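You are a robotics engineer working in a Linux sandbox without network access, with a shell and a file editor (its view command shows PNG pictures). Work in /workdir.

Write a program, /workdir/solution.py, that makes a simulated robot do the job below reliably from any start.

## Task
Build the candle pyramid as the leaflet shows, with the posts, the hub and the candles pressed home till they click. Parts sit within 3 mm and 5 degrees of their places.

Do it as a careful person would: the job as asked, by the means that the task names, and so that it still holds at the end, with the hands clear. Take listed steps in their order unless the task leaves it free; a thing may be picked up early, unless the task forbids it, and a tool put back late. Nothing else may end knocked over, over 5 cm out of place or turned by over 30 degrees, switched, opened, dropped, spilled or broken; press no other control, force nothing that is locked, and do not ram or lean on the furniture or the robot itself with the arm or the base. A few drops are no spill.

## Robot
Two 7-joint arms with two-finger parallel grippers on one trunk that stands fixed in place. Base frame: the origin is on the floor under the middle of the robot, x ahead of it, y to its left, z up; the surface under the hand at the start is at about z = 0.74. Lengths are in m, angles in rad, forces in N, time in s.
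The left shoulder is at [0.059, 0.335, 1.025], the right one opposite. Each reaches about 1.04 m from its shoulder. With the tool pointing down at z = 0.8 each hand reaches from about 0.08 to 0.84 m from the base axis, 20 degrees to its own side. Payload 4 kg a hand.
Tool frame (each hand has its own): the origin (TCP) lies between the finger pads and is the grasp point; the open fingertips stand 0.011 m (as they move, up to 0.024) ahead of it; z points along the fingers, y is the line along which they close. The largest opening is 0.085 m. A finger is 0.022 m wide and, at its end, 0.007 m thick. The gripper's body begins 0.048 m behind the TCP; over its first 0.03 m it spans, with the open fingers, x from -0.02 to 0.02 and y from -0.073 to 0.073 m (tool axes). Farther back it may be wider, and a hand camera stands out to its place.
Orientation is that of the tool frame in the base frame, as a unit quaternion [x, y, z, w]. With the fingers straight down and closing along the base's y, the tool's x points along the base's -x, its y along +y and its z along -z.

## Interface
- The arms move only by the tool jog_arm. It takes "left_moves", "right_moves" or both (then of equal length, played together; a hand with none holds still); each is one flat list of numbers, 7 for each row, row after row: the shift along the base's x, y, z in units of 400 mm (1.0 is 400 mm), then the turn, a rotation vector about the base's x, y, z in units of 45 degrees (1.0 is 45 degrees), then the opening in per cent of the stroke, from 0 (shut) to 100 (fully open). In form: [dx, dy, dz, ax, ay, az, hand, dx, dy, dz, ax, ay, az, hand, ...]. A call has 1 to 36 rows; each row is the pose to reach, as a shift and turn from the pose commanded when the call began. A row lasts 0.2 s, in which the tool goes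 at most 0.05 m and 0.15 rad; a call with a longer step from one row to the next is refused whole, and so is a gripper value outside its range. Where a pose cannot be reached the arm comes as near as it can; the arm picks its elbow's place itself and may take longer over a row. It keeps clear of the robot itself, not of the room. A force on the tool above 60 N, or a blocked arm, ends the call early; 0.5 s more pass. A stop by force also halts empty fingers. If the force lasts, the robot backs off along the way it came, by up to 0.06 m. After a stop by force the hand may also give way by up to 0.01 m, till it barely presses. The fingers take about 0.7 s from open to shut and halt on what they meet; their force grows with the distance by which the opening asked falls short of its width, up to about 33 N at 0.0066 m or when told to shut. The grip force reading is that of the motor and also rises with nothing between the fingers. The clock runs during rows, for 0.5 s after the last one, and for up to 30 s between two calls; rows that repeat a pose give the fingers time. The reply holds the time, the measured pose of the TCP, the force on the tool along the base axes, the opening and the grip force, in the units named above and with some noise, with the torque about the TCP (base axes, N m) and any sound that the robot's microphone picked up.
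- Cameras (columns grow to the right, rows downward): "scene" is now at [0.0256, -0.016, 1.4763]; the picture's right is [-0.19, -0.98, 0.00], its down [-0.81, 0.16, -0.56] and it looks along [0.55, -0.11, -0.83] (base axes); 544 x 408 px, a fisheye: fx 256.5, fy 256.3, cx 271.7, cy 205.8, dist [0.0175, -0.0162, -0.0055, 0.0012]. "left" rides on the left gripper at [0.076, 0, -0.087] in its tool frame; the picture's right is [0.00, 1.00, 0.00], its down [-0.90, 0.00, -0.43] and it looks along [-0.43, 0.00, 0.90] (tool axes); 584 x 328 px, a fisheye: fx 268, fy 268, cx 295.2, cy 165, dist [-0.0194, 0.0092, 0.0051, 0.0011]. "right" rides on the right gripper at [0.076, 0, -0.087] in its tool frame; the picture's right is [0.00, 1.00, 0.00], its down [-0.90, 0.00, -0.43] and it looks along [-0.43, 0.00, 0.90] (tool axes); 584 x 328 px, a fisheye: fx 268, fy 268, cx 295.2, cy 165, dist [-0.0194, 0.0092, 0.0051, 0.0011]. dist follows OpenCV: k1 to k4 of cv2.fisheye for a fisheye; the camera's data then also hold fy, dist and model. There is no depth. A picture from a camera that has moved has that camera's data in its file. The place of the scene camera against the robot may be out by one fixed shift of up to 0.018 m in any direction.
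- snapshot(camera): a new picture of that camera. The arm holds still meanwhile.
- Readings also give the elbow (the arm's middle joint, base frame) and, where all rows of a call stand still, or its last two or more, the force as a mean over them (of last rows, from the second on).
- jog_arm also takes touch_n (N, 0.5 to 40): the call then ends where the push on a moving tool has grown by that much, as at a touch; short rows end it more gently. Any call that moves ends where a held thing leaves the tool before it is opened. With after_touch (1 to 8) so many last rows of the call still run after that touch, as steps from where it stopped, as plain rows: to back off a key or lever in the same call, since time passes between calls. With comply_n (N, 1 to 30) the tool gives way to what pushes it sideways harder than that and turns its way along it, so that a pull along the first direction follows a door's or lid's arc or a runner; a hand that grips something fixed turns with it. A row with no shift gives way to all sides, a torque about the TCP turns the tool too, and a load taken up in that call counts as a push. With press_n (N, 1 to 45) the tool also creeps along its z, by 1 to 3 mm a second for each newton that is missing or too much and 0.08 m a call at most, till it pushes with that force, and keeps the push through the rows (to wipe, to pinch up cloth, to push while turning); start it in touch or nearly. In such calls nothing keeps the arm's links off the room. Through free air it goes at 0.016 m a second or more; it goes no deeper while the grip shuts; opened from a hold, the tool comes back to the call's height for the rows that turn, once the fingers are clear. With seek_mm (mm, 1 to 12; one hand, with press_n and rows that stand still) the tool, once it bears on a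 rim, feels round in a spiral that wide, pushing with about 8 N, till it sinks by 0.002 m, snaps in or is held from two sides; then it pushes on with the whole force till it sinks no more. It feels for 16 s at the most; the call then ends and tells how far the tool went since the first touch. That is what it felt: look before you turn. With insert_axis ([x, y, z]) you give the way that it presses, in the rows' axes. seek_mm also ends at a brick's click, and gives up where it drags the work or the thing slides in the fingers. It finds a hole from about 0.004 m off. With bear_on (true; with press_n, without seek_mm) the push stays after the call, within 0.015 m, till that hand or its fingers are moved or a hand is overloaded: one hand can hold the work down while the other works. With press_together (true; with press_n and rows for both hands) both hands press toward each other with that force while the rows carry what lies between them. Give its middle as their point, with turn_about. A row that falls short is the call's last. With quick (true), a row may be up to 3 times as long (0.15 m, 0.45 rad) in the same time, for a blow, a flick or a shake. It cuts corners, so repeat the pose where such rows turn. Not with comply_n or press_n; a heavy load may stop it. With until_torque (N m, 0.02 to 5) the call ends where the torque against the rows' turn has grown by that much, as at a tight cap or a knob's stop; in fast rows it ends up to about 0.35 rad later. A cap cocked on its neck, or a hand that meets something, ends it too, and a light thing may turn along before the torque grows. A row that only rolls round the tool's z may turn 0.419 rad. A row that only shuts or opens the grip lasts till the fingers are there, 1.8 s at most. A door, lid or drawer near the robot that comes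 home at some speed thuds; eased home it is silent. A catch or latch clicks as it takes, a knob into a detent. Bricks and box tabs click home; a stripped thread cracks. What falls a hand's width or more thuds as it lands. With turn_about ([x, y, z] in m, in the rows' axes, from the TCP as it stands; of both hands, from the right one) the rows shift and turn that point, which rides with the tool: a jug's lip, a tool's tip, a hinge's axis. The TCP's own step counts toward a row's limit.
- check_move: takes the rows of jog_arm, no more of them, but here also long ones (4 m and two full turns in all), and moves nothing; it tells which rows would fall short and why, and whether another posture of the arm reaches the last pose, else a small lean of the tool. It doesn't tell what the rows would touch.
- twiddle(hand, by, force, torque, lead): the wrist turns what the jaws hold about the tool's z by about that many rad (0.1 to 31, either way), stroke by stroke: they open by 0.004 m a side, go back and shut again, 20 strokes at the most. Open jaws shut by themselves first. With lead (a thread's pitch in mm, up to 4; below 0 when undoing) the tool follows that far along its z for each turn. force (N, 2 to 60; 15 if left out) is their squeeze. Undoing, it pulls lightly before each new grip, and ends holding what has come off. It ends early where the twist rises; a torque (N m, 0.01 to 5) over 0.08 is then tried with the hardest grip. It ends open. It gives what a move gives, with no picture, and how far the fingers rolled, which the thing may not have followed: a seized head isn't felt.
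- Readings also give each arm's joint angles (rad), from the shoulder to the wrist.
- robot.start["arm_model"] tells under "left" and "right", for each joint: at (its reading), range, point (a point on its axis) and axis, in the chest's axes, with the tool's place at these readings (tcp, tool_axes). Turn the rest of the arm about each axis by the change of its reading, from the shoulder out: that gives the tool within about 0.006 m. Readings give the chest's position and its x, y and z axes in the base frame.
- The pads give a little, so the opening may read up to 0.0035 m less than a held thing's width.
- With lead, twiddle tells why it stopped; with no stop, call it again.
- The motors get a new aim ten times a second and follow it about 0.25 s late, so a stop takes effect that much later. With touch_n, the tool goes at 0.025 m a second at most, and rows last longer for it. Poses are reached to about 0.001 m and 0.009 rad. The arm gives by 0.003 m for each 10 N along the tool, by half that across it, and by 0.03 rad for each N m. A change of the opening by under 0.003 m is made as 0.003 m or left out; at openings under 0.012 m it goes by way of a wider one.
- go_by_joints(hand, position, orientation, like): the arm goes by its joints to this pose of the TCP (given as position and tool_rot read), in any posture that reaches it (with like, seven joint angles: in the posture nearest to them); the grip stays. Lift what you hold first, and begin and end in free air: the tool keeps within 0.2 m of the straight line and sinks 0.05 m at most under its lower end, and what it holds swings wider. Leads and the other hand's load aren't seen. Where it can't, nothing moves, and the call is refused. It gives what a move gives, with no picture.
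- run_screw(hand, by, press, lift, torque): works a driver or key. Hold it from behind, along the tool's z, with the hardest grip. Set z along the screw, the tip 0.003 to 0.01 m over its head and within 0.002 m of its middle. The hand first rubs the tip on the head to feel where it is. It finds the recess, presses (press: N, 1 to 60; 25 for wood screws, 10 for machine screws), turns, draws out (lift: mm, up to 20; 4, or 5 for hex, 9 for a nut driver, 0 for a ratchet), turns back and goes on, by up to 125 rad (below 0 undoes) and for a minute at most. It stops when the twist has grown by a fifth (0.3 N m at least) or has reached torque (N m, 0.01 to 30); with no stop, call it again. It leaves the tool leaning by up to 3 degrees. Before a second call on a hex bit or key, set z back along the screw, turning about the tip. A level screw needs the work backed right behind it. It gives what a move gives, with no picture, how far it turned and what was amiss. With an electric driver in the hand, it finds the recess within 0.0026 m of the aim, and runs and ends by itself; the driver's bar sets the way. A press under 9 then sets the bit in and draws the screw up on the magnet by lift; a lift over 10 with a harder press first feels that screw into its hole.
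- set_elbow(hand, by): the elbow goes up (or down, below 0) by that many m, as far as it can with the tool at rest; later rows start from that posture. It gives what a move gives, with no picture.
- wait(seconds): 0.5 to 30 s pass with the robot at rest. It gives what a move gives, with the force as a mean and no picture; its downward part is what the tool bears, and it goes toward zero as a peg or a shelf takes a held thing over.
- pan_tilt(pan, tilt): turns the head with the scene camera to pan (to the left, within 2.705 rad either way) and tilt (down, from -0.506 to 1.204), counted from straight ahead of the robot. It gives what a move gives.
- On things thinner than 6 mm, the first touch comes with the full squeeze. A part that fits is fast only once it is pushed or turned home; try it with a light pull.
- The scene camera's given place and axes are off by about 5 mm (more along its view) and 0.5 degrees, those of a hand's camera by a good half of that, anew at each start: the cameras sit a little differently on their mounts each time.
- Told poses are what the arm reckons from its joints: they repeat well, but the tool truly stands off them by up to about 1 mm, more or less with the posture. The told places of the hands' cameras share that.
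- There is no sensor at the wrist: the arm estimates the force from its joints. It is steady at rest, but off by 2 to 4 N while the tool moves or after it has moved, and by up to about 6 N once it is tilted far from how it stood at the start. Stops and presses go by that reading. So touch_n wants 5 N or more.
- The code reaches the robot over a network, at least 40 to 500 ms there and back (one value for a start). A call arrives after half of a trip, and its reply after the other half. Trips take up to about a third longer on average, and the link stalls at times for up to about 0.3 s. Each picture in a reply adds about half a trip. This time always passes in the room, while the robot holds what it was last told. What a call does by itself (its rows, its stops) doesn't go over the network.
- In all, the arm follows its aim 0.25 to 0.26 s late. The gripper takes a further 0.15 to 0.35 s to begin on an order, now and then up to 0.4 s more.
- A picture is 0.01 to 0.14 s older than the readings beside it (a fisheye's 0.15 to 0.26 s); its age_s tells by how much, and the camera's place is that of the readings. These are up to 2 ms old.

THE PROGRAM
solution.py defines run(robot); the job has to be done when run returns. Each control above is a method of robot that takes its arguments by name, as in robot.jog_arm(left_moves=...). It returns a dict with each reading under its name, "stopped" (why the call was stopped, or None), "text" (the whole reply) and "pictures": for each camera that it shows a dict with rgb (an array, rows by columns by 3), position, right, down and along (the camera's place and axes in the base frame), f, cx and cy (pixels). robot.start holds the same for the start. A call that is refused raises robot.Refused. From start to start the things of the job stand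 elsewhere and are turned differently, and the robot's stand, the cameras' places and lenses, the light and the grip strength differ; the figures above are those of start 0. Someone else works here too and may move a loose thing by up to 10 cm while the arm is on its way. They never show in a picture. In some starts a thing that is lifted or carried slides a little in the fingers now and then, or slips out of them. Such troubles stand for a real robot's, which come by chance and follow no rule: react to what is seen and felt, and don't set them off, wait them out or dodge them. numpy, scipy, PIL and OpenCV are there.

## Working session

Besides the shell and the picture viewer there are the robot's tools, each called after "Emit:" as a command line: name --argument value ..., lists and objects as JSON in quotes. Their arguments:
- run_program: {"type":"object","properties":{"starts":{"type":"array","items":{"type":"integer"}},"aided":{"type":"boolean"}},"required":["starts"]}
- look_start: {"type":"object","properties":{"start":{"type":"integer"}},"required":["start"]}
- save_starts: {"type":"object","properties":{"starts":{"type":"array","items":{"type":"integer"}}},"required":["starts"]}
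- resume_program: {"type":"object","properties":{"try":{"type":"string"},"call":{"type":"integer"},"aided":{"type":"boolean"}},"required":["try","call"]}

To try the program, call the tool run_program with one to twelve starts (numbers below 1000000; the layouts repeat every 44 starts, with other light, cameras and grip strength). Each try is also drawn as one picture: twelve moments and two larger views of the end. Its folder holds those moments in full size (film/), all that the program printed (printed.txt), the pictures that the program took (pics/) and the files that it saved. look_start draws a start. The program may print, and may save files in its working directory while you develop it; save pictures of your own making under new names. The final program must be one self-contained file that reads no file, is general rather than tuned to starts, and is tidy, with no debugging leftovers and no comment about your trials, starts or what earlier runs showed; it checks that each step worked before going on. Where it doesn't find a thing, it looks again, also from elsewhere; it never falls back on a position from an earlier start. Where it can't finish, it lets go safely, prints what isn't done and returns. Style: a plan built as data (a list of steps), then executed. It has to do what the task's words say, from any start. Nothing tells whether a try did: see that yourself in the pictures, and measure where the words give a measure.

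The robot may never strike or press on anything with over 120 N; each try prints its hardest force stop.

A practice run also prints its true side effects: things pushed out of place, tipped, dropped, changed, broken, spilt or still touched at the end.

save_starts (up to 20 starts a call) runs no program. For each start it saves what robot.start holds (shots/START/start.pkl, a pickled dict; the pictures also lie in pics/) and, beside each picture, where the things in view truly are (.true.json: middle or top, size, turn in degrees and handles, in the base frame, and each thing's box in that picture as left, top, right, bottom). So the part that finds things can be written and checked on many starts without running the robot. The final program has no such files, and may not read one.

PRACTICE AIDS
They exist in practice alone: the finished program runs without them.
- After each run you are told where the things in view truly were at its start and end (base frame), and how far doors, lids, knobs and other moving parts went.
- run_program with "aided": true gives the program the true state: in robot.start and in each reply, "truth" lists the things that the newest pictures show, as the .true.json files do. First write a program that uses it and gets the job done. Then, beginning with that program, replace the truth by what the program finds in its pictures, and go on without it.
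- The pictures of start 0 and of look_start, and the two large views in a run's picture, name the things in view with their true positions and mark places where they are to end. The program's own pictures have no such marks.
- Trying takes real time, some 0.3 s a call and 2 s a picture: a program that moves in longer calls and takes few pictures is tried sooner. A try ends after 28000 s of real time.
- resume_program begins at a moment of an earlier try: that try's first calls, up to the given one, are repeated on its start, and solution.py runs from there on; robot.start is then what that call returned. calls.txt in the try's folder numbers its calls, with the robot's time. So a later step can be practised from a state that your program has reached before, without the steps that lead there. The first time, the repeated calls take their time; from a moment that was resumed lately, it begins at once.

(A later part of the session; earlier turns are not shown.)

View /workdir/v/a.png

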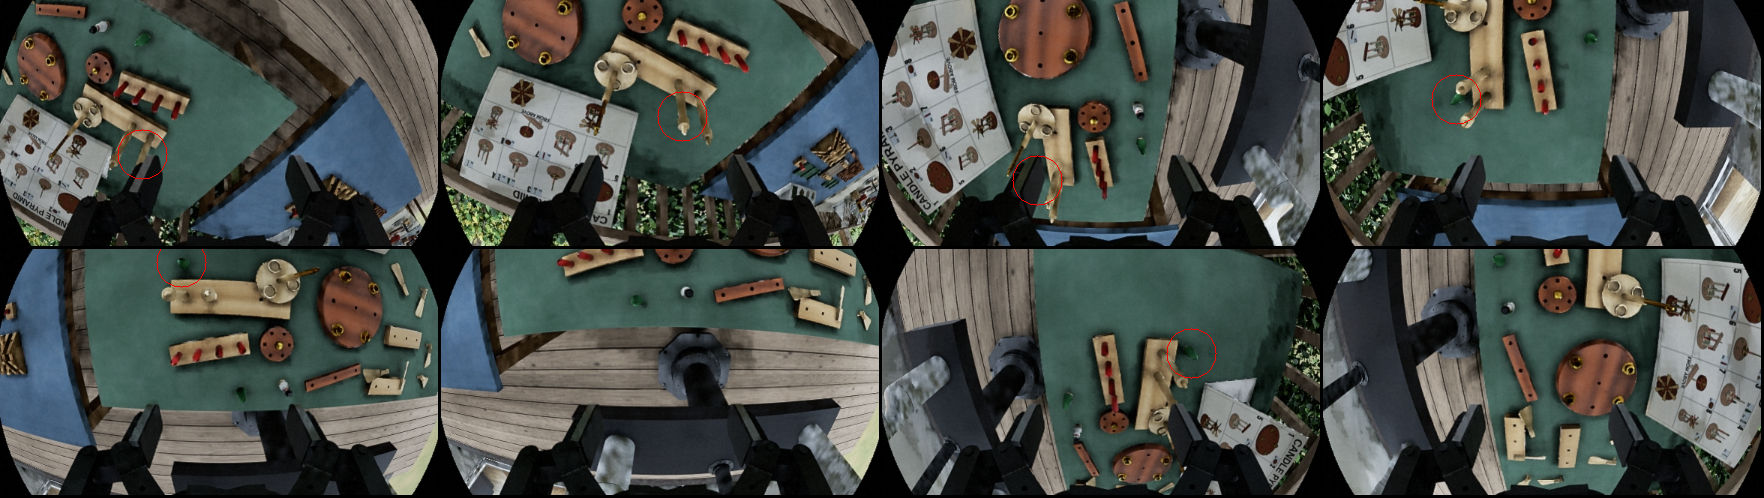

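```bash
cd /workdir/dev; wc -l src/*.py; cat src/65_find.py
```

```text
   112 src/10_frames.py
    40 src/15_dev.py
   158 src/20_shapes.py
    99 src/25_parts.py
    41 src/26_kinds.py
    36 src/27_gripper.py
    57 src/29_colours.py
    52 src/30_view.py
   170 src/40_fit.py
   157 src/50_hand.py
    91 src/60_room.py
   192 src/65_find.py
   198 src/70_scene.py
   249 src/75_grips.py
   413 src/80_work.py
   183 src/90_plan.py
  2248 total
# ---------------------------------------------------------------- finding things

CELL = 4 * MM
MAT_AREA = np.array([(0.16, -0.70), (1.22, 0.70)])


@lru_cache(maxsize=None)
def samples(shape):
    """Some points a little inside a shape, and their colours."""
    tones = np.unique(shape.tones)
    chosen = np.concatenate([mine[np.linspace(0, len(mine) - 1, 72 // len(tones)).astype(int)]
                             for mine in (np.flatnonzero(shape.tones == tone) for tone in tones)])
    near = cKDTree(shape.skin).query_ball_point(shape.skin[chosen], 0.014)
    return np.array([shape.skin[some].mean(0) for some in near]), shape.tones[chosen]


class Floorplan:
    """What the views show at each place and height over the mat, apart from the things known."""

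    def __init__(self, views, known=(), area=MAT_AREA):
        self.views, self.corner = views, area[0]
        self.blocks = np.ceil((area[1] - area[0]) / CELL / 4).astype(int)
        self.clear = [view.covers(np.indices(view.size).T) & ~np.any([view.silhouette(b) for b in view.carried], 0)
                      for view in views]
        self.taken = [np.zeros(view.colours.shape, bool) for view in views]
        self.layers, self.known = {}, []
        self.bare = self.layer(MAT, 0)[..., 0] > 0.5
        for body in known:
            self.explain(body)

    def explain(self, body):
        colours = range(8) if body.name == "leaflet" else np.unique(body.shape.tones)
        for view, taken in zip(self.views, self.taken):
            taken[colours] |= view.silhouette(body)
        self.known.append(body)
        self.layers = {}

    def place(self, cells):
        return self.corner + np.multiply(cells, CELL)

    def layer(self, colour, height):
        """For each cell, the shares of the views that speak for and against the colour being there."""
        if (colour, height) not in self.layers:
            coarse = self.place(np.indices(self.blocks).transpose(1, 2, 0) * 4 + 1.5)
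            points = np.dstack([coarse, np.full(self.blocks, TABLE_Z + height)])
            sums = 0
            for view, clear, taken in zip(self.views, self.clear, self.taken):
                chance, free = view.colours[colour], clear & ~taken[colour]
                picture = np.dstack([chance * free, ~chance * free, clear * np.uint8(255)])
                nearness = (0.3 / norm(points - UP * height - view.pose[:3, 3])) ** 2
                grid = cv2.resize(np.dstack([view.project(points), nearness]).astype(np.float32), None, fx=4, fy=4)
                sums = sums + cv2.remap(picture, grid[..., 0], grid[..., 1], cv2.INTER_LINEAR) * grid[..., 2:]
            self.layers[colour, height] = sums[..., :2] / (sums[..., 2:] + 30)
        return self.layers[colour, height]

    def table(self):
        """The corners of the mat, as far as the arms reach."""
        cells = np.argwhere(cv2.morphologyEx(self.bare.astype(np.uint8), cv2.MORPH_OPEN, np.ones((7, 7))))
        near = norm(np.abs(self.place(cells)) - SHOULDER[:2]) < 0.96
        return self.place(cv2.convexHull(cells[near])[:, 0])

    def scores(self, shape, pose):
        """How well a shape in this attitude matches at each cell: its colours inside, others around."""
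        points, tones = samples(shape)
        points = carry(pose, points)
        ways = polar(1.0, np.arange(16) * 22.5 * DEG)
        to_edge = (carry(pose, shape.skin)[:, :2] @ ways.T).max(0) - points[:, :2] @ ways.T + 6 * MM
        around = points[:, :2] + ways[to_edge.argmin(1)] * to_edge.min(1)[:, None]
        total = np.zeros(self.blocks * 4, np.float32)
        for point, outside, colour in zip(points, around, tones):
            spacing = 8 * MM if point[2] < 0.045 else 20 * MM
            layer = self.layer(colour, round(point[2] / spacing) * spacing)
            for place, (plus, minus) in ((point[:2], (1, 0.3)), (outside, (-1, 0))):
                here, there = zip(*[(slice(max(-k, 0), max(n - max(k, 0), 0)), slice(max(k, 0), max(n + min(k, 0), 0)))
                                    for k, n in zip(np.rint(place / CELL).astype(int), total.shape)])
                total[here] += plus * layer[there][..., 0] - minus * layer[there][..., 1]
        return total / len(points)

    def guesses(self, name, rests, table):
        """Bodies of a kind as they may lie on the table, the likeliest first."""
        shape, found = KINDS[name].shape, []
        for way in rests:
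            for yaw in way.yaws:
                pose = spin(yaw) @ way.pose
                scores = self.scores(shape, pose)
                peaks = np.argwhere((scores >= cv2.dilate(scores, np.ones((7, 7)))) & (scores > 0.01))
                found += [(scores[i, j], shifted(pose, (*self.place((i, j)), TABLE_Z)), way.slack) for i, j in peaks]
        found = [guess for guess in found if inset(table, carry(guess[1], shape.middle)) > -0.02]
        found.sort(key=lambda guess: -guess[0])
        return [Body(name, shape, pose, slack) for score, pose, slack in found if score > 0.25 * found[0][0]]

    def matches(self, guesses, count):
        """So many different ones of the guesses, fitted to the views, the best first."""
        tried = []
        for guess in guesses:
            near = max(0.012, 0.2 * guess.shape.radius)
            if len(tried) < count and not any(other.slack is guess.slack and norm(guess.middle - other.middle) < near
                                              and gap(guess.pose, other.pose)[1] < 25 * DEG for other in tried):
                tried.append(guess)
        bodies = [Body(guess.name, guess.shape, guess.pose, guess.slack) for guess in tried]
        for body in bodies:
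            self.settle(body, best_views(body, self.views))
        return sorted(bodies, key=lambda body: 0.1 * (body.slack is TUMBLED) - body.merit)

    def novelty(self, body):
        """How much of a body shows in its colours where no known thing accounts for them."""
        points, tones = samples(body.shape)
        chances = [0]
        for view, clear, taken in zip(self.views, self.clear, self.taken):
            pixels = view.project(carry(body.pose, points))
            inside = view.covers(pixels)
            x, y = np.rint(pixels[inside]).astype(int).T
            chances += list((view.colours[tones[inside], y, x] * ~taken[tones[inside], y, x])[clear[y, x]] / 255)
        return np.mean(chances)

    def settle(self, body, views):
        """Fits a thing that lies about.

        A pose loses its contrast if it sinks into the mat, floats, or only borrows the edges of known things.
        """
        widest = 1.7 * body.slack[0] * MM * views[0].focal[0] / norm(body.middle - views[0].pose[:3, 3])
        reaches = [reach for reach in (20, 12, 8, 5) if reach < widest] + [3, 2]
        fit({body: freedom(frame(body.middle), *body.slack, 8)}, views, self.known, reaches)
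        points = body.points()
        height = points[:, 2].min() - TABLE_Z
        if height > 0:
            near = [other for other in self.known if norm(other.middle - body.middle) < other.shape.radius + 0.1]
            height = min([height] + [cKDTree(other.points()).query(points)[0].min() / 2 for other in near])
        body.contrast *= np.interp(abs(height), (4 * MM, 9 * MM), (1, 0)) * min(self.novelty(body) / 0.15, 1)

    def polish(self, body):
        """Fits a thing once more; one that may lean on something is also tried in other attitudes."""
        changes, views = [(0, 0, 0)], best_views(body, self.views)
        if body.slack is TUMBLED:
            changes += [(6, 0, 0), (6, 0, -12), (6, 0, 12), (0, 20, 0), (0, -20, 0)]
        if body.name == "vane":
            changes += [(5, 50, 0), (-3, -50, 0), (6, 15, -12), (6, 15, 12), (0, 180, 0)]
        middle = frame(body.shape.skin.mean(0))
        tips = [(UP * z * MM, middle @ frame(rotvec=(roll * DEG, pitch * DEG, 0)) @ inverse(middle))
                for z, roll, pitch in changes]
        for _ in range(3):
            before = body.merit
            best_of(body, [shifted(body.pose @ tip, rise) for rise, tip in tips], lambda: self.settle(body, views))
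            if abs(body.merit - before) < 0.03:
                break

    def identify(self, name, rests, count, table, hints=()):
        """Up to so many things of a kind that are not known yet; they count as known from then on."""
        found = []
        for least in (0.85, 0.6):
            if len(found) < count:
                for body in self.matches([*hints, *self.guesses(name, rests, table)], (count + 6) * len(rests)):
                    rivals = [other for other in self.known if other.name == name]
                    if len(found) < count and body.merit > least and all(overlap(body, r) < 0.4 for r in rivals):
                        self.polish(body)
                        self.explain(body)
                        found.append(body)
        return found


def best_of(body, poses, refit):
    """Fits a body from each of some poses and leaves it in the best."""
    results = []
    for pose in poses:
        body.pose = pose
        refit()
        results.append(copy.copy(body))
    vars(body).update(vars(max(results, key=lambda result: result.evidence)))


def best_views(body, views, count=5):
    """The views that show a body whole and from near by."""
    points = carry(body.pose, samples(body.shape)[0][::4])

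    def worth(view):
        eye = view.pose[:3, 3]
        shown = view.covers(view.project(points)) & in_sight(points, eye, view.carried)
        return shown.mean() ** 2 / norm(body.middle - eye)
    ranked = sorted(((worth(view), i) for i, view in enumerate(views)), reverse=True)
    return [views[i] for value, i in ranked[:count] if value >= 0.25 * ranked[0][0]]


def overlap(one, other):
    """The share of a body that lies in or close to another."""
    return (cKDTree(other.points() * (1, 1, 0.2)).query(one.points() * (1, 1, 0.2))[0] < 4 * MM).mean()


def inset(polygon, point):
    """How far inside a polygon a point lies."""
    return cv2.pointPolygonTest(polygon.astype(np.float32), (float(point[0]), float(point[1])), True)
```

```bash
cd /workdir/dev; cat src/70_scene.py; cat t53.py
```

```text
# ---------------------------------------------------------------- the workplace

OVER_ALL = 1.07     # at this height the hands pass over everything
# Where the left hand stands for pictures of the whole mat: x, y, yaw, pitch.  The right hand mirrors it.
SURVEY = [(0.40, 0.40, 35, 10), (0.58, 0.22, 30, 20), (0.56, 0.05, 90, 5), (0.56, 0.33, 90, 0),
          (0.60, 0.30, 180, -5), (0.42, 0.20, 180, 0), (0.56, 0.44, 270, 0), (0.56, 0.12, 270, 0)]
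NEAR_LOOK, WIDE_LOOK = (0.2, 0.04), (0.3, 0.16)     # the camera's distance and the radius searched
MOUNT_PLAY = np.array([3 * MM] * 3 + [0.3 * DEG] * 3)


def aimed_at(point, yaw, pitch, distance):
    """The tool pose whose camera looks at a point."""
    tool = tool_down(yaw, pitch)
    camera = tool @ CAMERA_IN_TOOL
    return placed(tool, point - camera[:3, 2] * distance - camera[:3, 3])


class Scene:
    """The two hands, and all that is known about the things on the mat."""

    def __init__(self, robot):
        self.hands = [Hand(robot, "left"), Hand(robot, "right")]
        self.bodies = []
        self.table = None
        self.floor = OVER_ALL - 0.05
        self.surveys = 0
        DEV["scene"] = self  #DEV

    def named(self, name):
        return [body for body in self.bodies if body.name == name]

    @property
    def base(self):
        return self.named("base")[0]

    def without(self, *some):
        return [body for body in self.bodies if body not in some]

    def other(self, hand):
        return self.hands[hand is self.hands[0]]

    def nearer(self, body):
        return min(self.hands, key=lambda hand: norm(body.middle - hand.shoulder))

    def room(self, hand):
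        other = self.other(hand)
        return Room(self.without(hand.load) + (other.limbs() if other.load else other.limbs()[1:2]), self.floor)

    def travel(self, hand, pose):
        way = self.room(hand).route(hand, pose)
        if way is None:
            raise Trouble(f"there is no free way for the {hand.side} hand")
        hand.follow(way)

    def park(self, hand):
        if hand.stuck:
            self.unwind(hand)
        if gap(hand.pose, hand.home)[0] > 0.04:
            self.travel(hand, hand.home)

    def unwind(self, hand):
        """Brings an arm back to its usual posture."""
        with suppress(Trouble):
            self.travel(hand, placed(hand.pose, hand.home[:3, 3]))
        hand.stuck = False
        if hand.pose[2, 3] > OVER_ALL - 0.03:
            hand.straighten()

    def use(self, hand):
        """Clears the air over the table for one hand, unless the other holds something there."""
        if self.other(hand).load is None:
            self.park(self.other(hand))
        if hand.load is None:
            if hand.stuck or abs(hand.joints[0]) > 2.2:
                self.unwind(hand)
            hand.raise_elbow()

    def pictures(self, hand, body, count, distance=0.2, point=None, earlier=()):
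        """Views of a body from near by, from sides other than those of the earlier views."""
        self.use(hand)
        point, other = body.middle if point is None else point, self.other(hand)
        limbs = other.limbs() if other.load else []
        room, others = self.room(hand), self.without(body, hand.load) + limbs
        targets = carry(body.pose, samples(body.shape)[0][::3])
        poses = [(10 * extra + abs(pitch - 10) / 40, aimed_at(point, yaw * DEG, pitch * DEG, distance + extra))
                 for yaw, pitch, extra in product(range(0, 360, 20), range(-35, 41, 15), (0, 0.04, 0.1))]
        poses = [(cost + hand.strain(pose), pose) for cost, pose in poses
                 if hand.strain(pose) < 0.9 and hand.sign * (wrist_of(pose) - wrist_of(other.pose))[1] > 0.17]
        views = list(earlier)

        def toil(pose):
            alike = max([(pose @ CAMERA_IN_TOOL)[:3, 2] @ view.pose[:3, 2] for view in views], default=0)
            return 10 * max(alike - 0.7, 0) + gap(hand.pose, pose)[0] + 0.2 * abs(hand.posture(pose)[3] - hand.roll)

        def hindrance(pose):
            if room.leeway(hand, pose) < 0.025:
                return np.inf
            return 3 * (1 - in_sight(targets, carry(pose, CAMERA_IN_TOOL[:3, 3]), others).mean())

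        for _ in range(count):
            best = islice(ranked([(cost + toil(pose), pose) for cost, pose in poses], hindrance), 6)
            way = next(filter(None, (room.route(hand, pose) for _, pose in best)), None)
            if way is None:
                raise Trouble(f"the {hand.side} hand cannot get a view of the {body.name}")
            hand.follow(way)
            views.append(hand.look())
            views[-1].carried += limbs
        return views

    def survey(self):
        """Pictures of the whole mat from high above, from other places each time."""
        views = []
        shift = polar(0.03 * min(self.surveys, 1), 2.4 * self.surveys)
        self.surveys += 1
        for hand in self.hands:
            self.use(hand)
            hand.grip = FULL_OPENING
            for x, y, yaw, pitch in SURVEY:
                place = (x + shift[0], hand.sign * y + shift[1], OVER_ALL)
                pose = placed(tool_down(hand.sign * yaw * DEG, pitch * DEG), place)
                way = self.room(hand).route(hand, pose)
                if way:
                    hand.follow(way)
                    views.append(hand.look())
        return views

    def calibrate(self, base, views, reaches):
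        """Finds how each camera sits on its hand, from views of the base."""
        for hand in self.hands:
            mine = [view for view in views if view.hand is hand]
            fit({base: freedom(frame(base.pose[:3, 3]), 5, 0.01, 0.01, 5)}, mine, self.bodies, reaches, MOUNT_PLAY)
            note("mount", hand.side, diff(np.eye(4), hand.mount_error), show(base.pose), base.support)  #DEV

    def discover(self):
        """Finds the base, calibrates the cameras on it, and finds the things on the mat."""
        for hand in self.hands:
            hand.straighten()
        views = []
        for _ in range(3):
            views += self.survey()
            plan = Floorplan(views)
            self.table = plan.table()
            rough = plan.matches(plan.guesses("base", KINDS["base"].rests, self.table), 4)
            if rough:
                self.calibrate(rough[0], views, (10, 6, 3, 2))
                self.locate(views, after_mishap=False)
                if all(len(self.named(name)) == kind.count for name, kind in KINDS.items() if kind.shape.radius > 0.07):
                    break
        if not self.named("base"):
            raise Trouble("the base is not to be seen")
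        self.floor = TABLE_Z
        for hand in self.hands[::-1]:
            views += self.pictures(hand, self.base, 4, 0.21)
        self.calibrate(self.base, views, (4, 2, 2))

    def locate(self, views, after_mishap):
        """Finds all that is not built into the pyramid."""
        built = [body for body in self.bodies if after_mishap and (body.carrier or body.name == "base")]
        plan = Floorplan(views, built)
        for name, kind in KINDS.items():
            count = kind.count - sum(body.name == name for body in built)
            hints = [body for body in self.named(name) if body not in built]
            found = plan.identify(name, kind.rests + (kind.falls if after_mishap else []), count, self.table, hints)
            if after_mishap or len(found) < count or min(b.merit for b in found) < 0.85: note("locate", name, count, [(round(float(b.merit), 2), round(lean(b.pose) / DEG)) for b in found])  #DEV
        self.bodies = plan.known

    def search(self):
        """Looks over the whole mat again."""
        self.locate(self.survey(), after_mishap=True)

    def seek(self, body, hand, distance, radius):
        """Looks for a body within a radius of where it was.  Tells whether it is there."""
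        kind, centre = KINDS[body.name], body.middle[:2]
        views = self.pictures(hand, body, 3, distance)
        others = [other for other in self.without(body) if not other.rides_on(body)]
        plan = Floorplan(views, others, centre + np.array([[-1], [1]]) * (radius + 2 * kind.shape.radius + 0.02))
        found = plan.identify(body.name, kind.rests + kind.falls, 1, centre + circle(radius + 0.02), [body])
        note("examine", body.name, *[(diff(body.pose, b.pose), round(lean(b.pose) / DEG), round(float(b.support), 2), round(float(b.contrast), 2)) for b in found])  #DEV
        if not found or (found[0].merit < 0.82 and norm(found[0].middle - body.middle) > 6 * MM):
            return False
        body.pose, body.slack = found[0].pose, found[0].slack
        dev_state("examine " + body.name); dev_truth(body)  #DEV
        return True

    def examine(self, part, hand):
        """Measures a loose part from near by.  If it has gone, looks around there and then over the whole mat."""
        part.witnesses = [hand] if part.lost else part.witnesses + [hand]
        before = part.middle
        if not self.seek(part, hand, *NEAR_LOOK):
            part.witnesses = []
            if not self.seek(part, hand, *WIDE_LOOK):
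                self.bodies.remove(part)
                self.search()
            elif not part.lost and norm(part.middle - before) > 0.02:
                self.search()
        part.lost = False


from logs import *
L=load('../runs/021_start20'); hands={s:H([p for p in L[:24] if p['hand']==s][-1]['mount']) for s in('left','right')}
V=[view_of(p,hands[p['hand']]) for p in L[:16]]; B=bodies_of(L[24])
for b in B: print(b.name,show(b.pose))
t=Body('tree',KINDS['tree'].shape,frame((.755,.378,.74))); ims=[]
for i,v in enumerate(V[:8]):
    px=v.project(t.middle); print(i,px,v.covers(px),in_sight(t.points(),v.pose[:3,3],B+v.carried).mean())
    im=cv2.resize(v.pic['rgb'][...,::-1],None,fx=.75,fy=.75); cv2.circle(im,tuple((px*.75).astype(int).tolist()),25,(0,0,255),1); ims.append(im)
sheet(ims,'/workdir/v/a.png',1780)
plan=Floorplan(V,[b for b in B if b.name!='tree']); tb=Floorplan(V).table(); print(tb,inset(tb,t.middle))
for g in plan.guesses('tree',KINDS['tree'].rests,tb)[:8]: print(g.middle)
sc=plan.scores(t.shape,np.eye(4)); c=((t.middle[:2]-plan.corner)/CELL).astype(int); print(sc.max(),sc[c[0]-3:c[0]+4,c[1]-3:c[1]+4].max())
plan.settle(t,best_views(t,V)); print(t.support,t.contrast,t.seen,plan.novelty(t))
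```

```bash
cd /workdir/dev; cat src/75_grips.py src/90_plan.py
```

```text
# ---------------------------------------------------------------- ways to hold the parts

# The tool stands at pose in the part's frame, and ends at end in the frame of the place that the part goes to.
Grip = namedtuple("Grip", "pose width cost end")
Hold = namedtuple("Hold", "grips spins")
ROUND = np.arange(24) * 15 * DEG
EITHER_WAY = (0, 12, -12, 24, -24, 36, -36)
STAND_OFF = 55 * MM     # the hand comes straight at a part from this far
LIFT = 32 * MM          # and lifts it straight by this much
RELEASE = 8 * MM        # the fingers let go by this much


def grips(pinch, width, depths, pitches, yaws=(0,), roll=0, cost=0):
    """Ways to grip a part; the fingertips reach so deep past the point that they pinch."""
    poses = [(frame(np.multiply(pinch, MM)) @ spin(-roll * DEG, 0) @ tool_down(yaw * DEG, pitch * DEG)
              @ frame(UP * (depth * MM - TIP_CLOSED)), cost + 0.25 * (depths[0] - depth) + (pitch / 35) ** 2)
             for depth, pitch, yaw in product(depths, pitches, yaws)]
    return [Grip(pose, width * MM, cost, pose) for pose, cost in poses]


def righting(z, width, depths):
    """Slanting grips, which take a round part from its side and let it stand."""
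    return grips((0, 0, z), width, depths, (45, -45, 52, -52, 60, -60, 68), cost=4)


HOLDS = {
    "spindle": Hold(grips((0, 0, 172), 7.6, [20], (0, 15, 30, 45)) + righting(105, 13, [12, 6]), ROUND),
    "snowman": Hold(grips((0, 0, 38), 18, [9], (0, 15, 30, 42)) + righting(20, 23, [5, 3]), ROUND),
    "tree": Hold(grips((0, 0, 21.2), 20.8, [7, 4], (0, 15, 30, 42)) + righting(23, 20.8, [4, 2.5]), ROUND),
    "post": Hold(grips((0, 0, 141), 20, [15], (0, 15, 30, 42)) + righting(140, 20, [4, 2.5, 1]), ROUND),
    "beam": Hold(grips((0, 0, 6), 26, [4, 2, 0], EITHER_WAY), (0, np.pi)),
    "candle": Hold(grips((0, 0, 58), 13.8, [14, 8, 3], (0, 4, -4, -8, 15, 30, 42)) + righting(52, 13.8, [2, 0, -1.5, -3]), ROUND),
    "hub": Hold([grip for pitch in (0, 12, 24, 36) for grip in grips((0, 0, 28), 17.6, [7.5 - pitch / 7], [pitch])], ROUND),
    "vane": Hold(grips((11, 0, 6.5), 11.8, [4, 2, 0], EITHER_WAY, (0, 180)), (0,)),
}
# Where a round part that lies on its side is gripped to carry it as it lies: heights and widths.
WAISTS = {"spindle": [(70, 13), (105, 13)], "post": [(85, 16.8), (55, 18.6), (112, 15.3)],
          "candle": [(37, 13.8), (16, 13.8), (54, 13.8)], "snowman": [(17.7, 23)], "tree": [(23, 20.8), (6, 24)]}


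def laying(name, some, pitch=0, roll=0):
    """The grips, ending with the part in that attitude on the mat, or as near to it as the fingers allow."""
    shape, attitude, laid = KINDS[name].shape, spin(pitch * DEG, 1) @ spin(roll * DEG, 0), []
    lowest = carry(attitude, shape.skin)[:, 2].min()
    for grip in some:
        fingers = carry(attitude @ grip.pose, finger_shape(round((grip.width + RELEASE) / MM)).corners)
        drop = max(lowest - fingers[:, 2].min() + 0.7 * MM, 0)
        end = shifted(attitude @ grip.pose, -np.append(carry(attitude, shape.middle)[:2], lowest - drop))
        laid.append(grip._replace(cost=grip.cost + 0.6 * drop / MM, end=end))
    return laid


def vane_holds():
    """Grips which lay a vane flat, or from its back onto its side; then such as only carry it elsewhere."""
    flat, nearly_flat, on_side, on_back = (11, -29.5), (9.5, -34), (-5.6, -77), (0, 167)

    def pinch(x, width, depths, roll, attitude, cost):
        some = grips((x, 0, 5.9), width, depths, (0, 8, -8, 16, -16, 30, -30, 45, -45), (0, 180), roll, cost)
        return laying("vane", some, *attitude)

    by_faces = pinch(12, 11.8, [4, 2, 0, -2], 0, flat, 0) + pinch(-1, 11.8, [4, 2, 0, -2], 0, flat, 1)
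    by_edges = pinch(12, 16.7, [4, 2], -45, flat, 4) + pinch(-1, 16.7, [4, 2], -45, flat, 5)
    by_peg = laying("vane", grips((0, 0, -10), 6.8, [3], (37, -37, 44, -44), (90, -90), 180), -7, -88)
    by_blade = pinch(45, 2, [0, -4], -120, on_side, 7) + pinch(70, 2, [0, -4, -8], -120, on_side, 7)
    return [by_faces + by_edges + by_peg + pinch(16.5, 11.8, [2, 0], -90, nearly_flat, 2),
            by_blade + pinch(12, 11.8, [4, 2, 0], 180, on_back, 7) + pinch(16.5, 11.8, [2, 0], 90, on_back, 8)]


@lru_cache(maxsize=None)
def detours(name):
    """Grips for laying down a part that cannot go straight to its seat, each lot with how the part then lies."""
    if name == "vane":
        return [(some, KINDS[name].rests[0].pose) for some in vane_holds()]
    lots, upright = [], np.eye(4)
    if name not in ("spindle", "post"):
        lots.append((laying(name, HOLDS[name].grips), upright))
    if name in WAISTS:
        some = [grip for (z, width), (sign, yaw) in product(WAISTS[name], ((1, 0), (-1, 180)))
                for grip in grips((0, 0, z), width, [8, 5, 2], sign * np.array([90, 75, 105, 60, 120]), [yaw])]
        lots.append((laying(name, some, ON_SIDE[name][1]), rest(FLAT, *ON_SIDE[name]).pose))
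    if name == "beam":
        some = [grip for x in (0, 35, -35) for grip in grips((x, 0, 6), 12, [2], EITHER_WAY, (0, 180), 90, abs(x) / 20)]
        lots.append((laying(name, some, roll=35), upright))
    if name == "hub":
        some = grips((0, 0, 9), 75.2, [2], [-110, -125], [180]) + grips((0, 0, 9), 75.2, [2], [110, 125])
        lots.append((laying(name, some, 55), upright))
    return lots


# ---------------------------------------------------------------- choosing a move

# The hand takes the part with the tool at grasp (in the part's frame) and brings it from origin to goal.
Move = namedtuple("Move", "cost hand part grasp width opening origin goal")


def backed(pose, distance=STAND_OFF):
    return pose @ frame(-UP * distance)


def pick_cost(room, pose, width):
    """The cost of the room at a grasp, and the opening to come in with."""
    if not np.isfinite(room.crowding(pose, width + 5 * MM)):
        return np.inf, None
    return cheapest([(cost, min(width + extra * MM, FULL_OPENING)) for cost, extra in ((0, 22), (0.4, 14), (1.2, 8), (2.5, 5))],
                    lambda opening: room.worst([backed(pose, back) for back in (0, 0.012, 0.03, 0.05)], opening))


def best_grasp(room, hand, pose, grip, spins):
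    """The cost of taking a part at a pose with a grip, and the tool's pose for it."""
    poses = [pose @ spin(angle) @ grip.pose for angle in spins]
    return cheapest([(hand.effort(pose, backed(pose), shifted(pose, UP * LIFT)), pose) for pose in poses],
                    lambda pose: pick_cost(room, pose, grip.width)[0])


def best_setting(room, hand, poses, width, hover):
    """The cost of the easiest of some tool poses to come down to, and that pose."""
    return cheapest([(hand.effort(pose, shifted(pose, UP * hover)), pose) for pose in poses],
                    lambda pose: room.worst([shifted(pose, UP * hover * k / 3) for k in range(4)], width + RELEASE))


def best_move(scene, parts, hold, goals, hover):
    """The easiest way to bring one of the parts down on one of the goals; None if there is none."""
    whole = Room(scene.bodies, TABLE_Z)
    rooms = {part: Room(scene.without(part), TABLE_Z) for part in parts}
    goal_room = rooms[parts[0]] if len(parts) == 1 else whole

    @lru_cache(maxsize=None)
    def setting(hand, i):
        return best_setting(goal_room, hand, [goal @ hold.grips[i].end for goal in goals], hold.grips[i].width, hover)

    @lru_cache(maxsize=None)
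    def taking(hand, i, part):
        return best_grasp(rooms[part], hand, part.pose, hold.grips[i], hold.spins)

    def surcharge(option):
        cost = taking(*option)[0]
        return cost + setting(*option[:2])[0] if np.isfinite(cost) else cost

    options = [(grip.cost, (hand, i, part))
               for hand, part in product(scene.hands, parts) for i, grip in enumerate(hold.grips)]
    for cost, (hand, i, part) in islice(ranked(options, surcharge), 8):
        start, end, width = taking(hand, i, part)[1], setting(hand, i)[1], hold.grips[i].width
        grasp, opening = inverse(part.pose) @ start, pick_cost(rooms[part], start, width)[1]
        laden = hand.imagined(shifted(start, UP * LIFT), width, Body(part.name, part.shape, inverse(grasp)))
        if (whole.route(hand.imagined(hand.home, opening), backed(start))
                and rooms[part].route(laden, shifted(end, UP * hover))):
            return Move(cost, hand, part, grasp, width, opening, part.pose, end @ inverse(grasp))
    return None


def free_places(scene, parts, lying):
    """A few places on the mat with room for a part, the handiest first, each with the headings that fit."""
    shape, others = parts[0].shape, scene.without(*parts) if len(parts) == 1 else scene.bodies
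    cells = MAT_AREA[0] + CELL * np.indices((np.ptp(MAT_AREA, axis=0) / CELL).astype(int)).transpose(1, 2, 0)
    free = np.zeros(cells.shape[:2], np.uint8)
    cv2.fillConvexPoly(free, ((scene.table - MAT_AREA[0]) / CELL).astype(np.int32)[:, ::-1], 1)
    free = cv2.erode(free, np.ones((11, 11)))
    free[norm(cells - scene.base.middle[:2]) < (SWEEP + 0.03 if parts[0].name == "vane" else 0.1)] = 0
    for body in others:
        taken = ((body.points()[:, :2] - MAT_AREA[0]) / CELL).astype(np.int32)
        cv2.fillConvexPoly(free, cv2.convexHull(taken[:, ::-1].copy()), 0)
    space = cv2.distanceTransform(free, cv2.DIST_L2, 3) * CELL
    places = np.array(list(product(np.arange(0.3, 0.8, 0.02), np.arange(-0.54, 0.55, 0.02))))
    prints = np.array([carry(spin(yaw) @ lying, shape.skin[::5])[:, :2] for yaw in ROUND[::2]])
    under = ((places[:, None, None] + prints - MAT_AREA[0]) / CELL).astype(int)
    room = space[under[..., 0], under[..., 1]].min(2)
    costs = np.where(room.max(1) > 0.012, norm(places - (0.42, 0)) - 8 * np.minimum(room, 0.04).mean(1), np.inf)
    for _ in range(8):
        if np.isfinite(costs.min()):
            best = costs.argmin()
            costs[norm(places - places[best]) < 0.07] = np.inf
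            yield [frame((*places[best], TABLE_Z)) @ spin(yaw) for yaw in ROUND[::2][room[best] > 0.012]]


def best_detour(scene, parts):
    """The easiest way to lay one of the parts down on a free place, if possible so that both hands get at it."""
    hold, room = HOLDS[parts[0].name], Room(scene.without(*parts), TABLE_Z)

    def takers(pose):
        return sum(any(best_grasp(room, hand, pose, grip, hold.spins)[0] < 4 for grip in hold.grips)
                   for hand in scene.hands)

    for some, lying in detours(parts[0].name):
        if any(np.isfinite(best_grasp(Room(scene.without(part), TABLE_Z), hand, part.pose, grip, hold.spins)[0])
               for part, hand, grip in product(parts, scene.hands, some)):
            lying = shifted(lying, -carry(lying, parts[0].shape.middle) * (1, 1, 0))
            places = list(free_places(scene, parts, lying))
            count = lru_cache(None)(lambda i, j: takers(places[i][j] @ lying))
            for least, (i, goals) in product((2, 1), enumerate(places)):
                goals = [goal for j, goal in enumerate(goals) if count(i, j) >= least]
                if move := goals and best_move(scene, parts, Hold(some, hold.spins), goals, LIFT):
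                    return move
    return None


def ridges(part):
    """Points on top of a lying part on which a fingertip can bear."""
    if part.name in WAISTS and lean(part.pose) > 45 * DEG:
        return [carry(part.pose, UP * z * MM) + UP * width / 2 * MM for z, width in WAISTS[part.name]]
    points = part.points()
    top = points[points[:, 2] > points[:, 2].max() - 4 * MM]
    return [top[norm(top - top.mean(0)).argmin()]]


def best_drag(scene, part):
    """The hand, the tool's pose and the stroke that draw a part farthest into the open; None if there are none.

    A round part rolls half as far as the fingertips go, so these begin as far behind its ridge as they can.
    """
    room, points, options = Room(scene.without(part), TABLE_Z), part.points(), []
    for yaw, behind in product(ROUND, np.array([19, 13, 9, 6, 4.5]) * MM):
        way = np.append(polar(1.0, yaw), 0)
        space = np.mean([room.tree.query(points + way * behind * share)[0].clip(0, 0.025) for share in (0, 0.5, 1)])
        space -= room.tree.query(points)[0].clip(0, 0.025).mean()
        for ridge, roll, flip in product(ridges(part), (4, -4, 20, -20, 35, -35), (0, np.pi)):
            pose = placed(spin(yaw) @ spin(roll * DEG, 0) @ tool_down(flip), ridge + way * (11 * MM - behind))
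            touch, stroke = pose @ frame((0, 7 * MM * np.sign(pose[2, 1]), -TIP_CLOSED)), 2 * way * (behind - 1.5 * MM)
            options += [(hand.effort(touch, shifted(touch, stroke + UP * LIFT)) - 2 * space / MM, (hand, touch, stroke))
                        for hand in scene.hands if space > 0]
    return cheapest(options, lambda option: room.worst([option[1], shifted(*option[1:])], 0))[1]


def swung(rotor, angle):
    """The motion of a rotor's turn."""
    return rotor.pose @ spin(angle) @ inverse(rotor.pose)


def best_turn(scene, rotor, angle):
    """The easiest way to turn the spindle or the hub, by itself or by a vane; None if there is none."""
    handles = [rotor] + [body for body in scene.named("vane") if body.carrier is rotor]
    rooms = {handle: Room(scene.without(handle), TABLE_Z) for handle in handles}
    swings = [swung(rotor, part) for part in np.linspace(0, angle, 4)]
    options = []
    for hand, handle in product(scene.hands, handles):
        for grip, twist in product(*HOLDS[handle.name]):
            start = handle.pose @ spin(twist) @ grip.pose
            if hand.strain(start) < 1:
                arc = [swing @ start for swing in swings]
                if np.ptp([hand.posture(pose)[3] for pose in arc]) < np.pi:
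                    cost = grip.cost + hand.effort(*arc, backed(arc[0]), backed(arc[-1]))
                    options.append((cost, (hand, handle, start, grip.width)))
    cost, best = cheapest(options, lambda option: pick_cost(rooms[option[1]], *option[2:])[0])
    if best is None:
        return None
    hand, handle, start, width = best
    return Move(cost, hand, handle, inverse(handle.pose) @ start, width, pick_cost(rooms[handle], start, width)[1],
                handle.pose, swings[-1] @ handle.pose)


# ---------------------------------------------------------------- the plan

# A part goes into one of the seats on its host.  From entry above the seat it is in the way in; the hand looks
# from aside where the part hides the seat.
Step = namedtuple("Step", "part host seats entry aside clicks fitting")


def step(part, host, places, z, entry, aside=0, clicks=False, fitting=Fitting):
    seats = [frame(np.append(place, z) * MM) @ spin(np.arctan2(place[1], place[0])) for place in places]
    return Step(part, host, seats, entry * MM, aside * MM, clicks, fitting)


CENTRE = [(0, 0)]
PLAN = [
    step("spindle", "base", CENTRE, 8, entry=16),
    *[step(figure, "spindle", RING_SEATS, STAGE_TOP, entry=7) for figure in ("tree", "tree", "snowman")],
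    *[step("post", "base", POST_SEATS, 11, entry=13, clicks=True)] * 2,
    step("beam", "base", CENTRE, 159, entry=53, aside=35, fitting=Threading),
    *[step("candle", "base", CUP_SEATS, 25.5, entry=12.5, clicks=True)] * 4,
    step("hub", "spindle", CENTRE, 190.5, entry=13, aside=55, clicks=True),
    *[step("vane", "hub", polar(VANE_RADIUS, np.arange(6) * 60 * DEG), HUB_TOP, entry=14, aside=25)] * 6,
]


def open_steps(scene):
    """The steps of the plan that are not done."""
    seated = Counter(body.name for body in scene.bodies if body.carrier)
    return [step for i, step in enumerate(PLAN) if sum(s.part == step.part for s in PLAN[:i]) >= seated[step.part]]


def goals_of(scene, step):
    """The poses in which a step's part may end."""
    host = scene.named(step.host)[0]
    taken = [body.pose[:3, 3] for body in scene.bodies if body.carrier is host]
    seats = [host.pose @ seat for seat in step.seats]
    return [seat @ spin(angle) for seat in seats if all(norm(seat[:3, 3] - place) > 8 * MM for place in taken)
            for angle in HOLDS[step.part].spins]


def direct_move(scene, step, parts):
    return best_move(scene, parts, HOLDS[step.part], goals_of(scene, step), step.entry + HOVER)


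def helpful_turn(scene, step, parts, cost):
    """The turn of the host that makes the step easiest: a move and an angle, or None."""
    rotor, options = scene.named(step.host)[0], []
    if rotor.name not in ROTORS or len(step.seats) == 1 or cost < 5:
        return None
    pose = rotor.pose
    for angle in np.array([-120, -90, -60, -30, 30, 60, 90, 120]) * DEG:
        rotor.pose = pose @ spin(angle)
        move = direct_move(scene, step, parts)
        if move and move.cost + 1.5 + 0.5 * abs(angle) < cost:
            options.append((move.cost + 0.5 * abs(angle), angle))
    rotor.pose = pose
    for _, angle in sorted(options):
        for part in (angle, angle / 2):
            move = best_turn(scene, rotor, part)
            if move:
                return move, part
    return None


def transfer(scene, move, deliver):
    """Takes a part and delivers it, if the hand has had a close look at it; else it takes that look."""
    part = move.part
    if move.hand not in part.witnesses:
        return scene.examine(part, move.hand)
    try:
        take(scene, move)
        deliver()
    except Trouble:
        part.lost = part.carrier in (None, move.hand)
        if move.hand.load:
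            give_up(scene, move)
        raise


def detour(scene, parts):
    """Lays one of the parts down where and how it is easier to take."""
    move = best_detour(scene, parts)
    if move is None:
        part = parts[0]
        return drag(scene, part) if part.witnesses else scene.examine(part, scene.nearer(part))
    note("DETOUR", move.cost, move.hand.side, move.width * 1000, show(move.part.pose), show(move.goal))  #DEV
    transfer(scene, move, lambda: lay_down(scene, move))


def make_room(scene):
    """Moves a vane that the finished pyramid would keep the hands from.  Tells whether there is none."""
    base, future = scene.base, copy.copy(scene)
    future.bodies = scene.bodies + [Body("pyramid", pyramid_shape(), base.pose)]
    for vane in scene.named("vane"):
        if norm(vane.pose[:2, 3] - base.pose[:2, 3]) < SWEEP + 0.12:
            if not vane.witnesses:
                scene.examine(vane, scene.nearer(vane))
                return False
            later, now = best_detour(future, [vane]), best_detour(scene, [vane])
            if now and (later is None or later.cost > now.cost + 5):
                detour(scene, [vane])
                return False
    return True


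def advance(scene, step):
    """Does the next thing that a step needs."""
    host = scene.named(step.host)[0]
    parts = [part for part in scene.named(step.part) if part.carrier is None]
    if not parts:
        return scene.search()
    for part, goal in product(parts, goals_of(scene, step)):
        if sits_on(part.pose, goal, part.name):
            if step.clicks and not part.clicked:
                press_on_top(scene, part)
            note("SITS", part.name, diff(goal, part.pose))  #DEV
            return part.ride_on(host)
    move = direct_move(scene, step, parts)
    note("PLAN", step.part, *([move.cost, move.hand.side, show(move.part.pose @ move.grasp), show(move.goal @ move.grasp), move.opening * 1000] if move else []))  #DEV
    turning = helpful_turn(scene, step, parts, move.cost if move else np.inf)
    if turning:
        note("TURN", turning[0].cost, turning[0].part.name, turning[1] / DEG)  #DEV
        turn(scene, turning[0], host, turning[1])
    elif move:
        transfer(scene, move, step.fitting(scene, step, move).run)
    else:
        detour(scene, parts)


def persist(scene, action):
    """Repeats an action till it tells that it is done; after each mishap things are looked at again."""
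    mishaps, shaken = 0, False
    for _ in range(30):
        try:
            if shaken:
                shaken = False
                review(scene)
            while lost := [body for body in scene.bodies if body.lost]:
                scene.examine(lost[0], scene.nearer(lost[0]))
            if action():
                return
        except Trouble as trouble:
            print("Mishap:", trouble)
            note("TROUBLE", trouble)  #DEV
            mishaps, shaken = mishaps + 1, True
            if mishaps > 7:
                raise
    raise Trouble("it does not get on")


def next_step(scene, left):
    """Works on the first open step.  Tells whether fewer than so many are left."""
    if len(open_steps(scene)) >= left:
        advance(scene, open_steps(scene)[0])
    return len(open_steps(scene)) < left


def build(scene):
    scene.discover()
    with suppress(Trouble):
        persist(scene, lambda: make_room(scene))
    for _ in range(3):
        for _ in PLAN:
            if left := len(open_steps(scene)):
                persist(scene, lambda: next_step(scene, left))
        persist(scene, lambda: review(scene) or True)
        dev_final()  #DEV
        if not open_steps(scene):
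            return


def run(robot):
    scene = Scene(robot)
    try:
        build(scene)
    except Trouble as trouble:
        print("Stopped:", trouble)
    finally:
        dev_save()  #DEV
        for hand in scene.hands:
            with suppress(Trouble):
                scene.park(hand)
        if open_steps(scene):
            print("Not in place:", ", ".join(step.part for step in open_steps(scene)))
```

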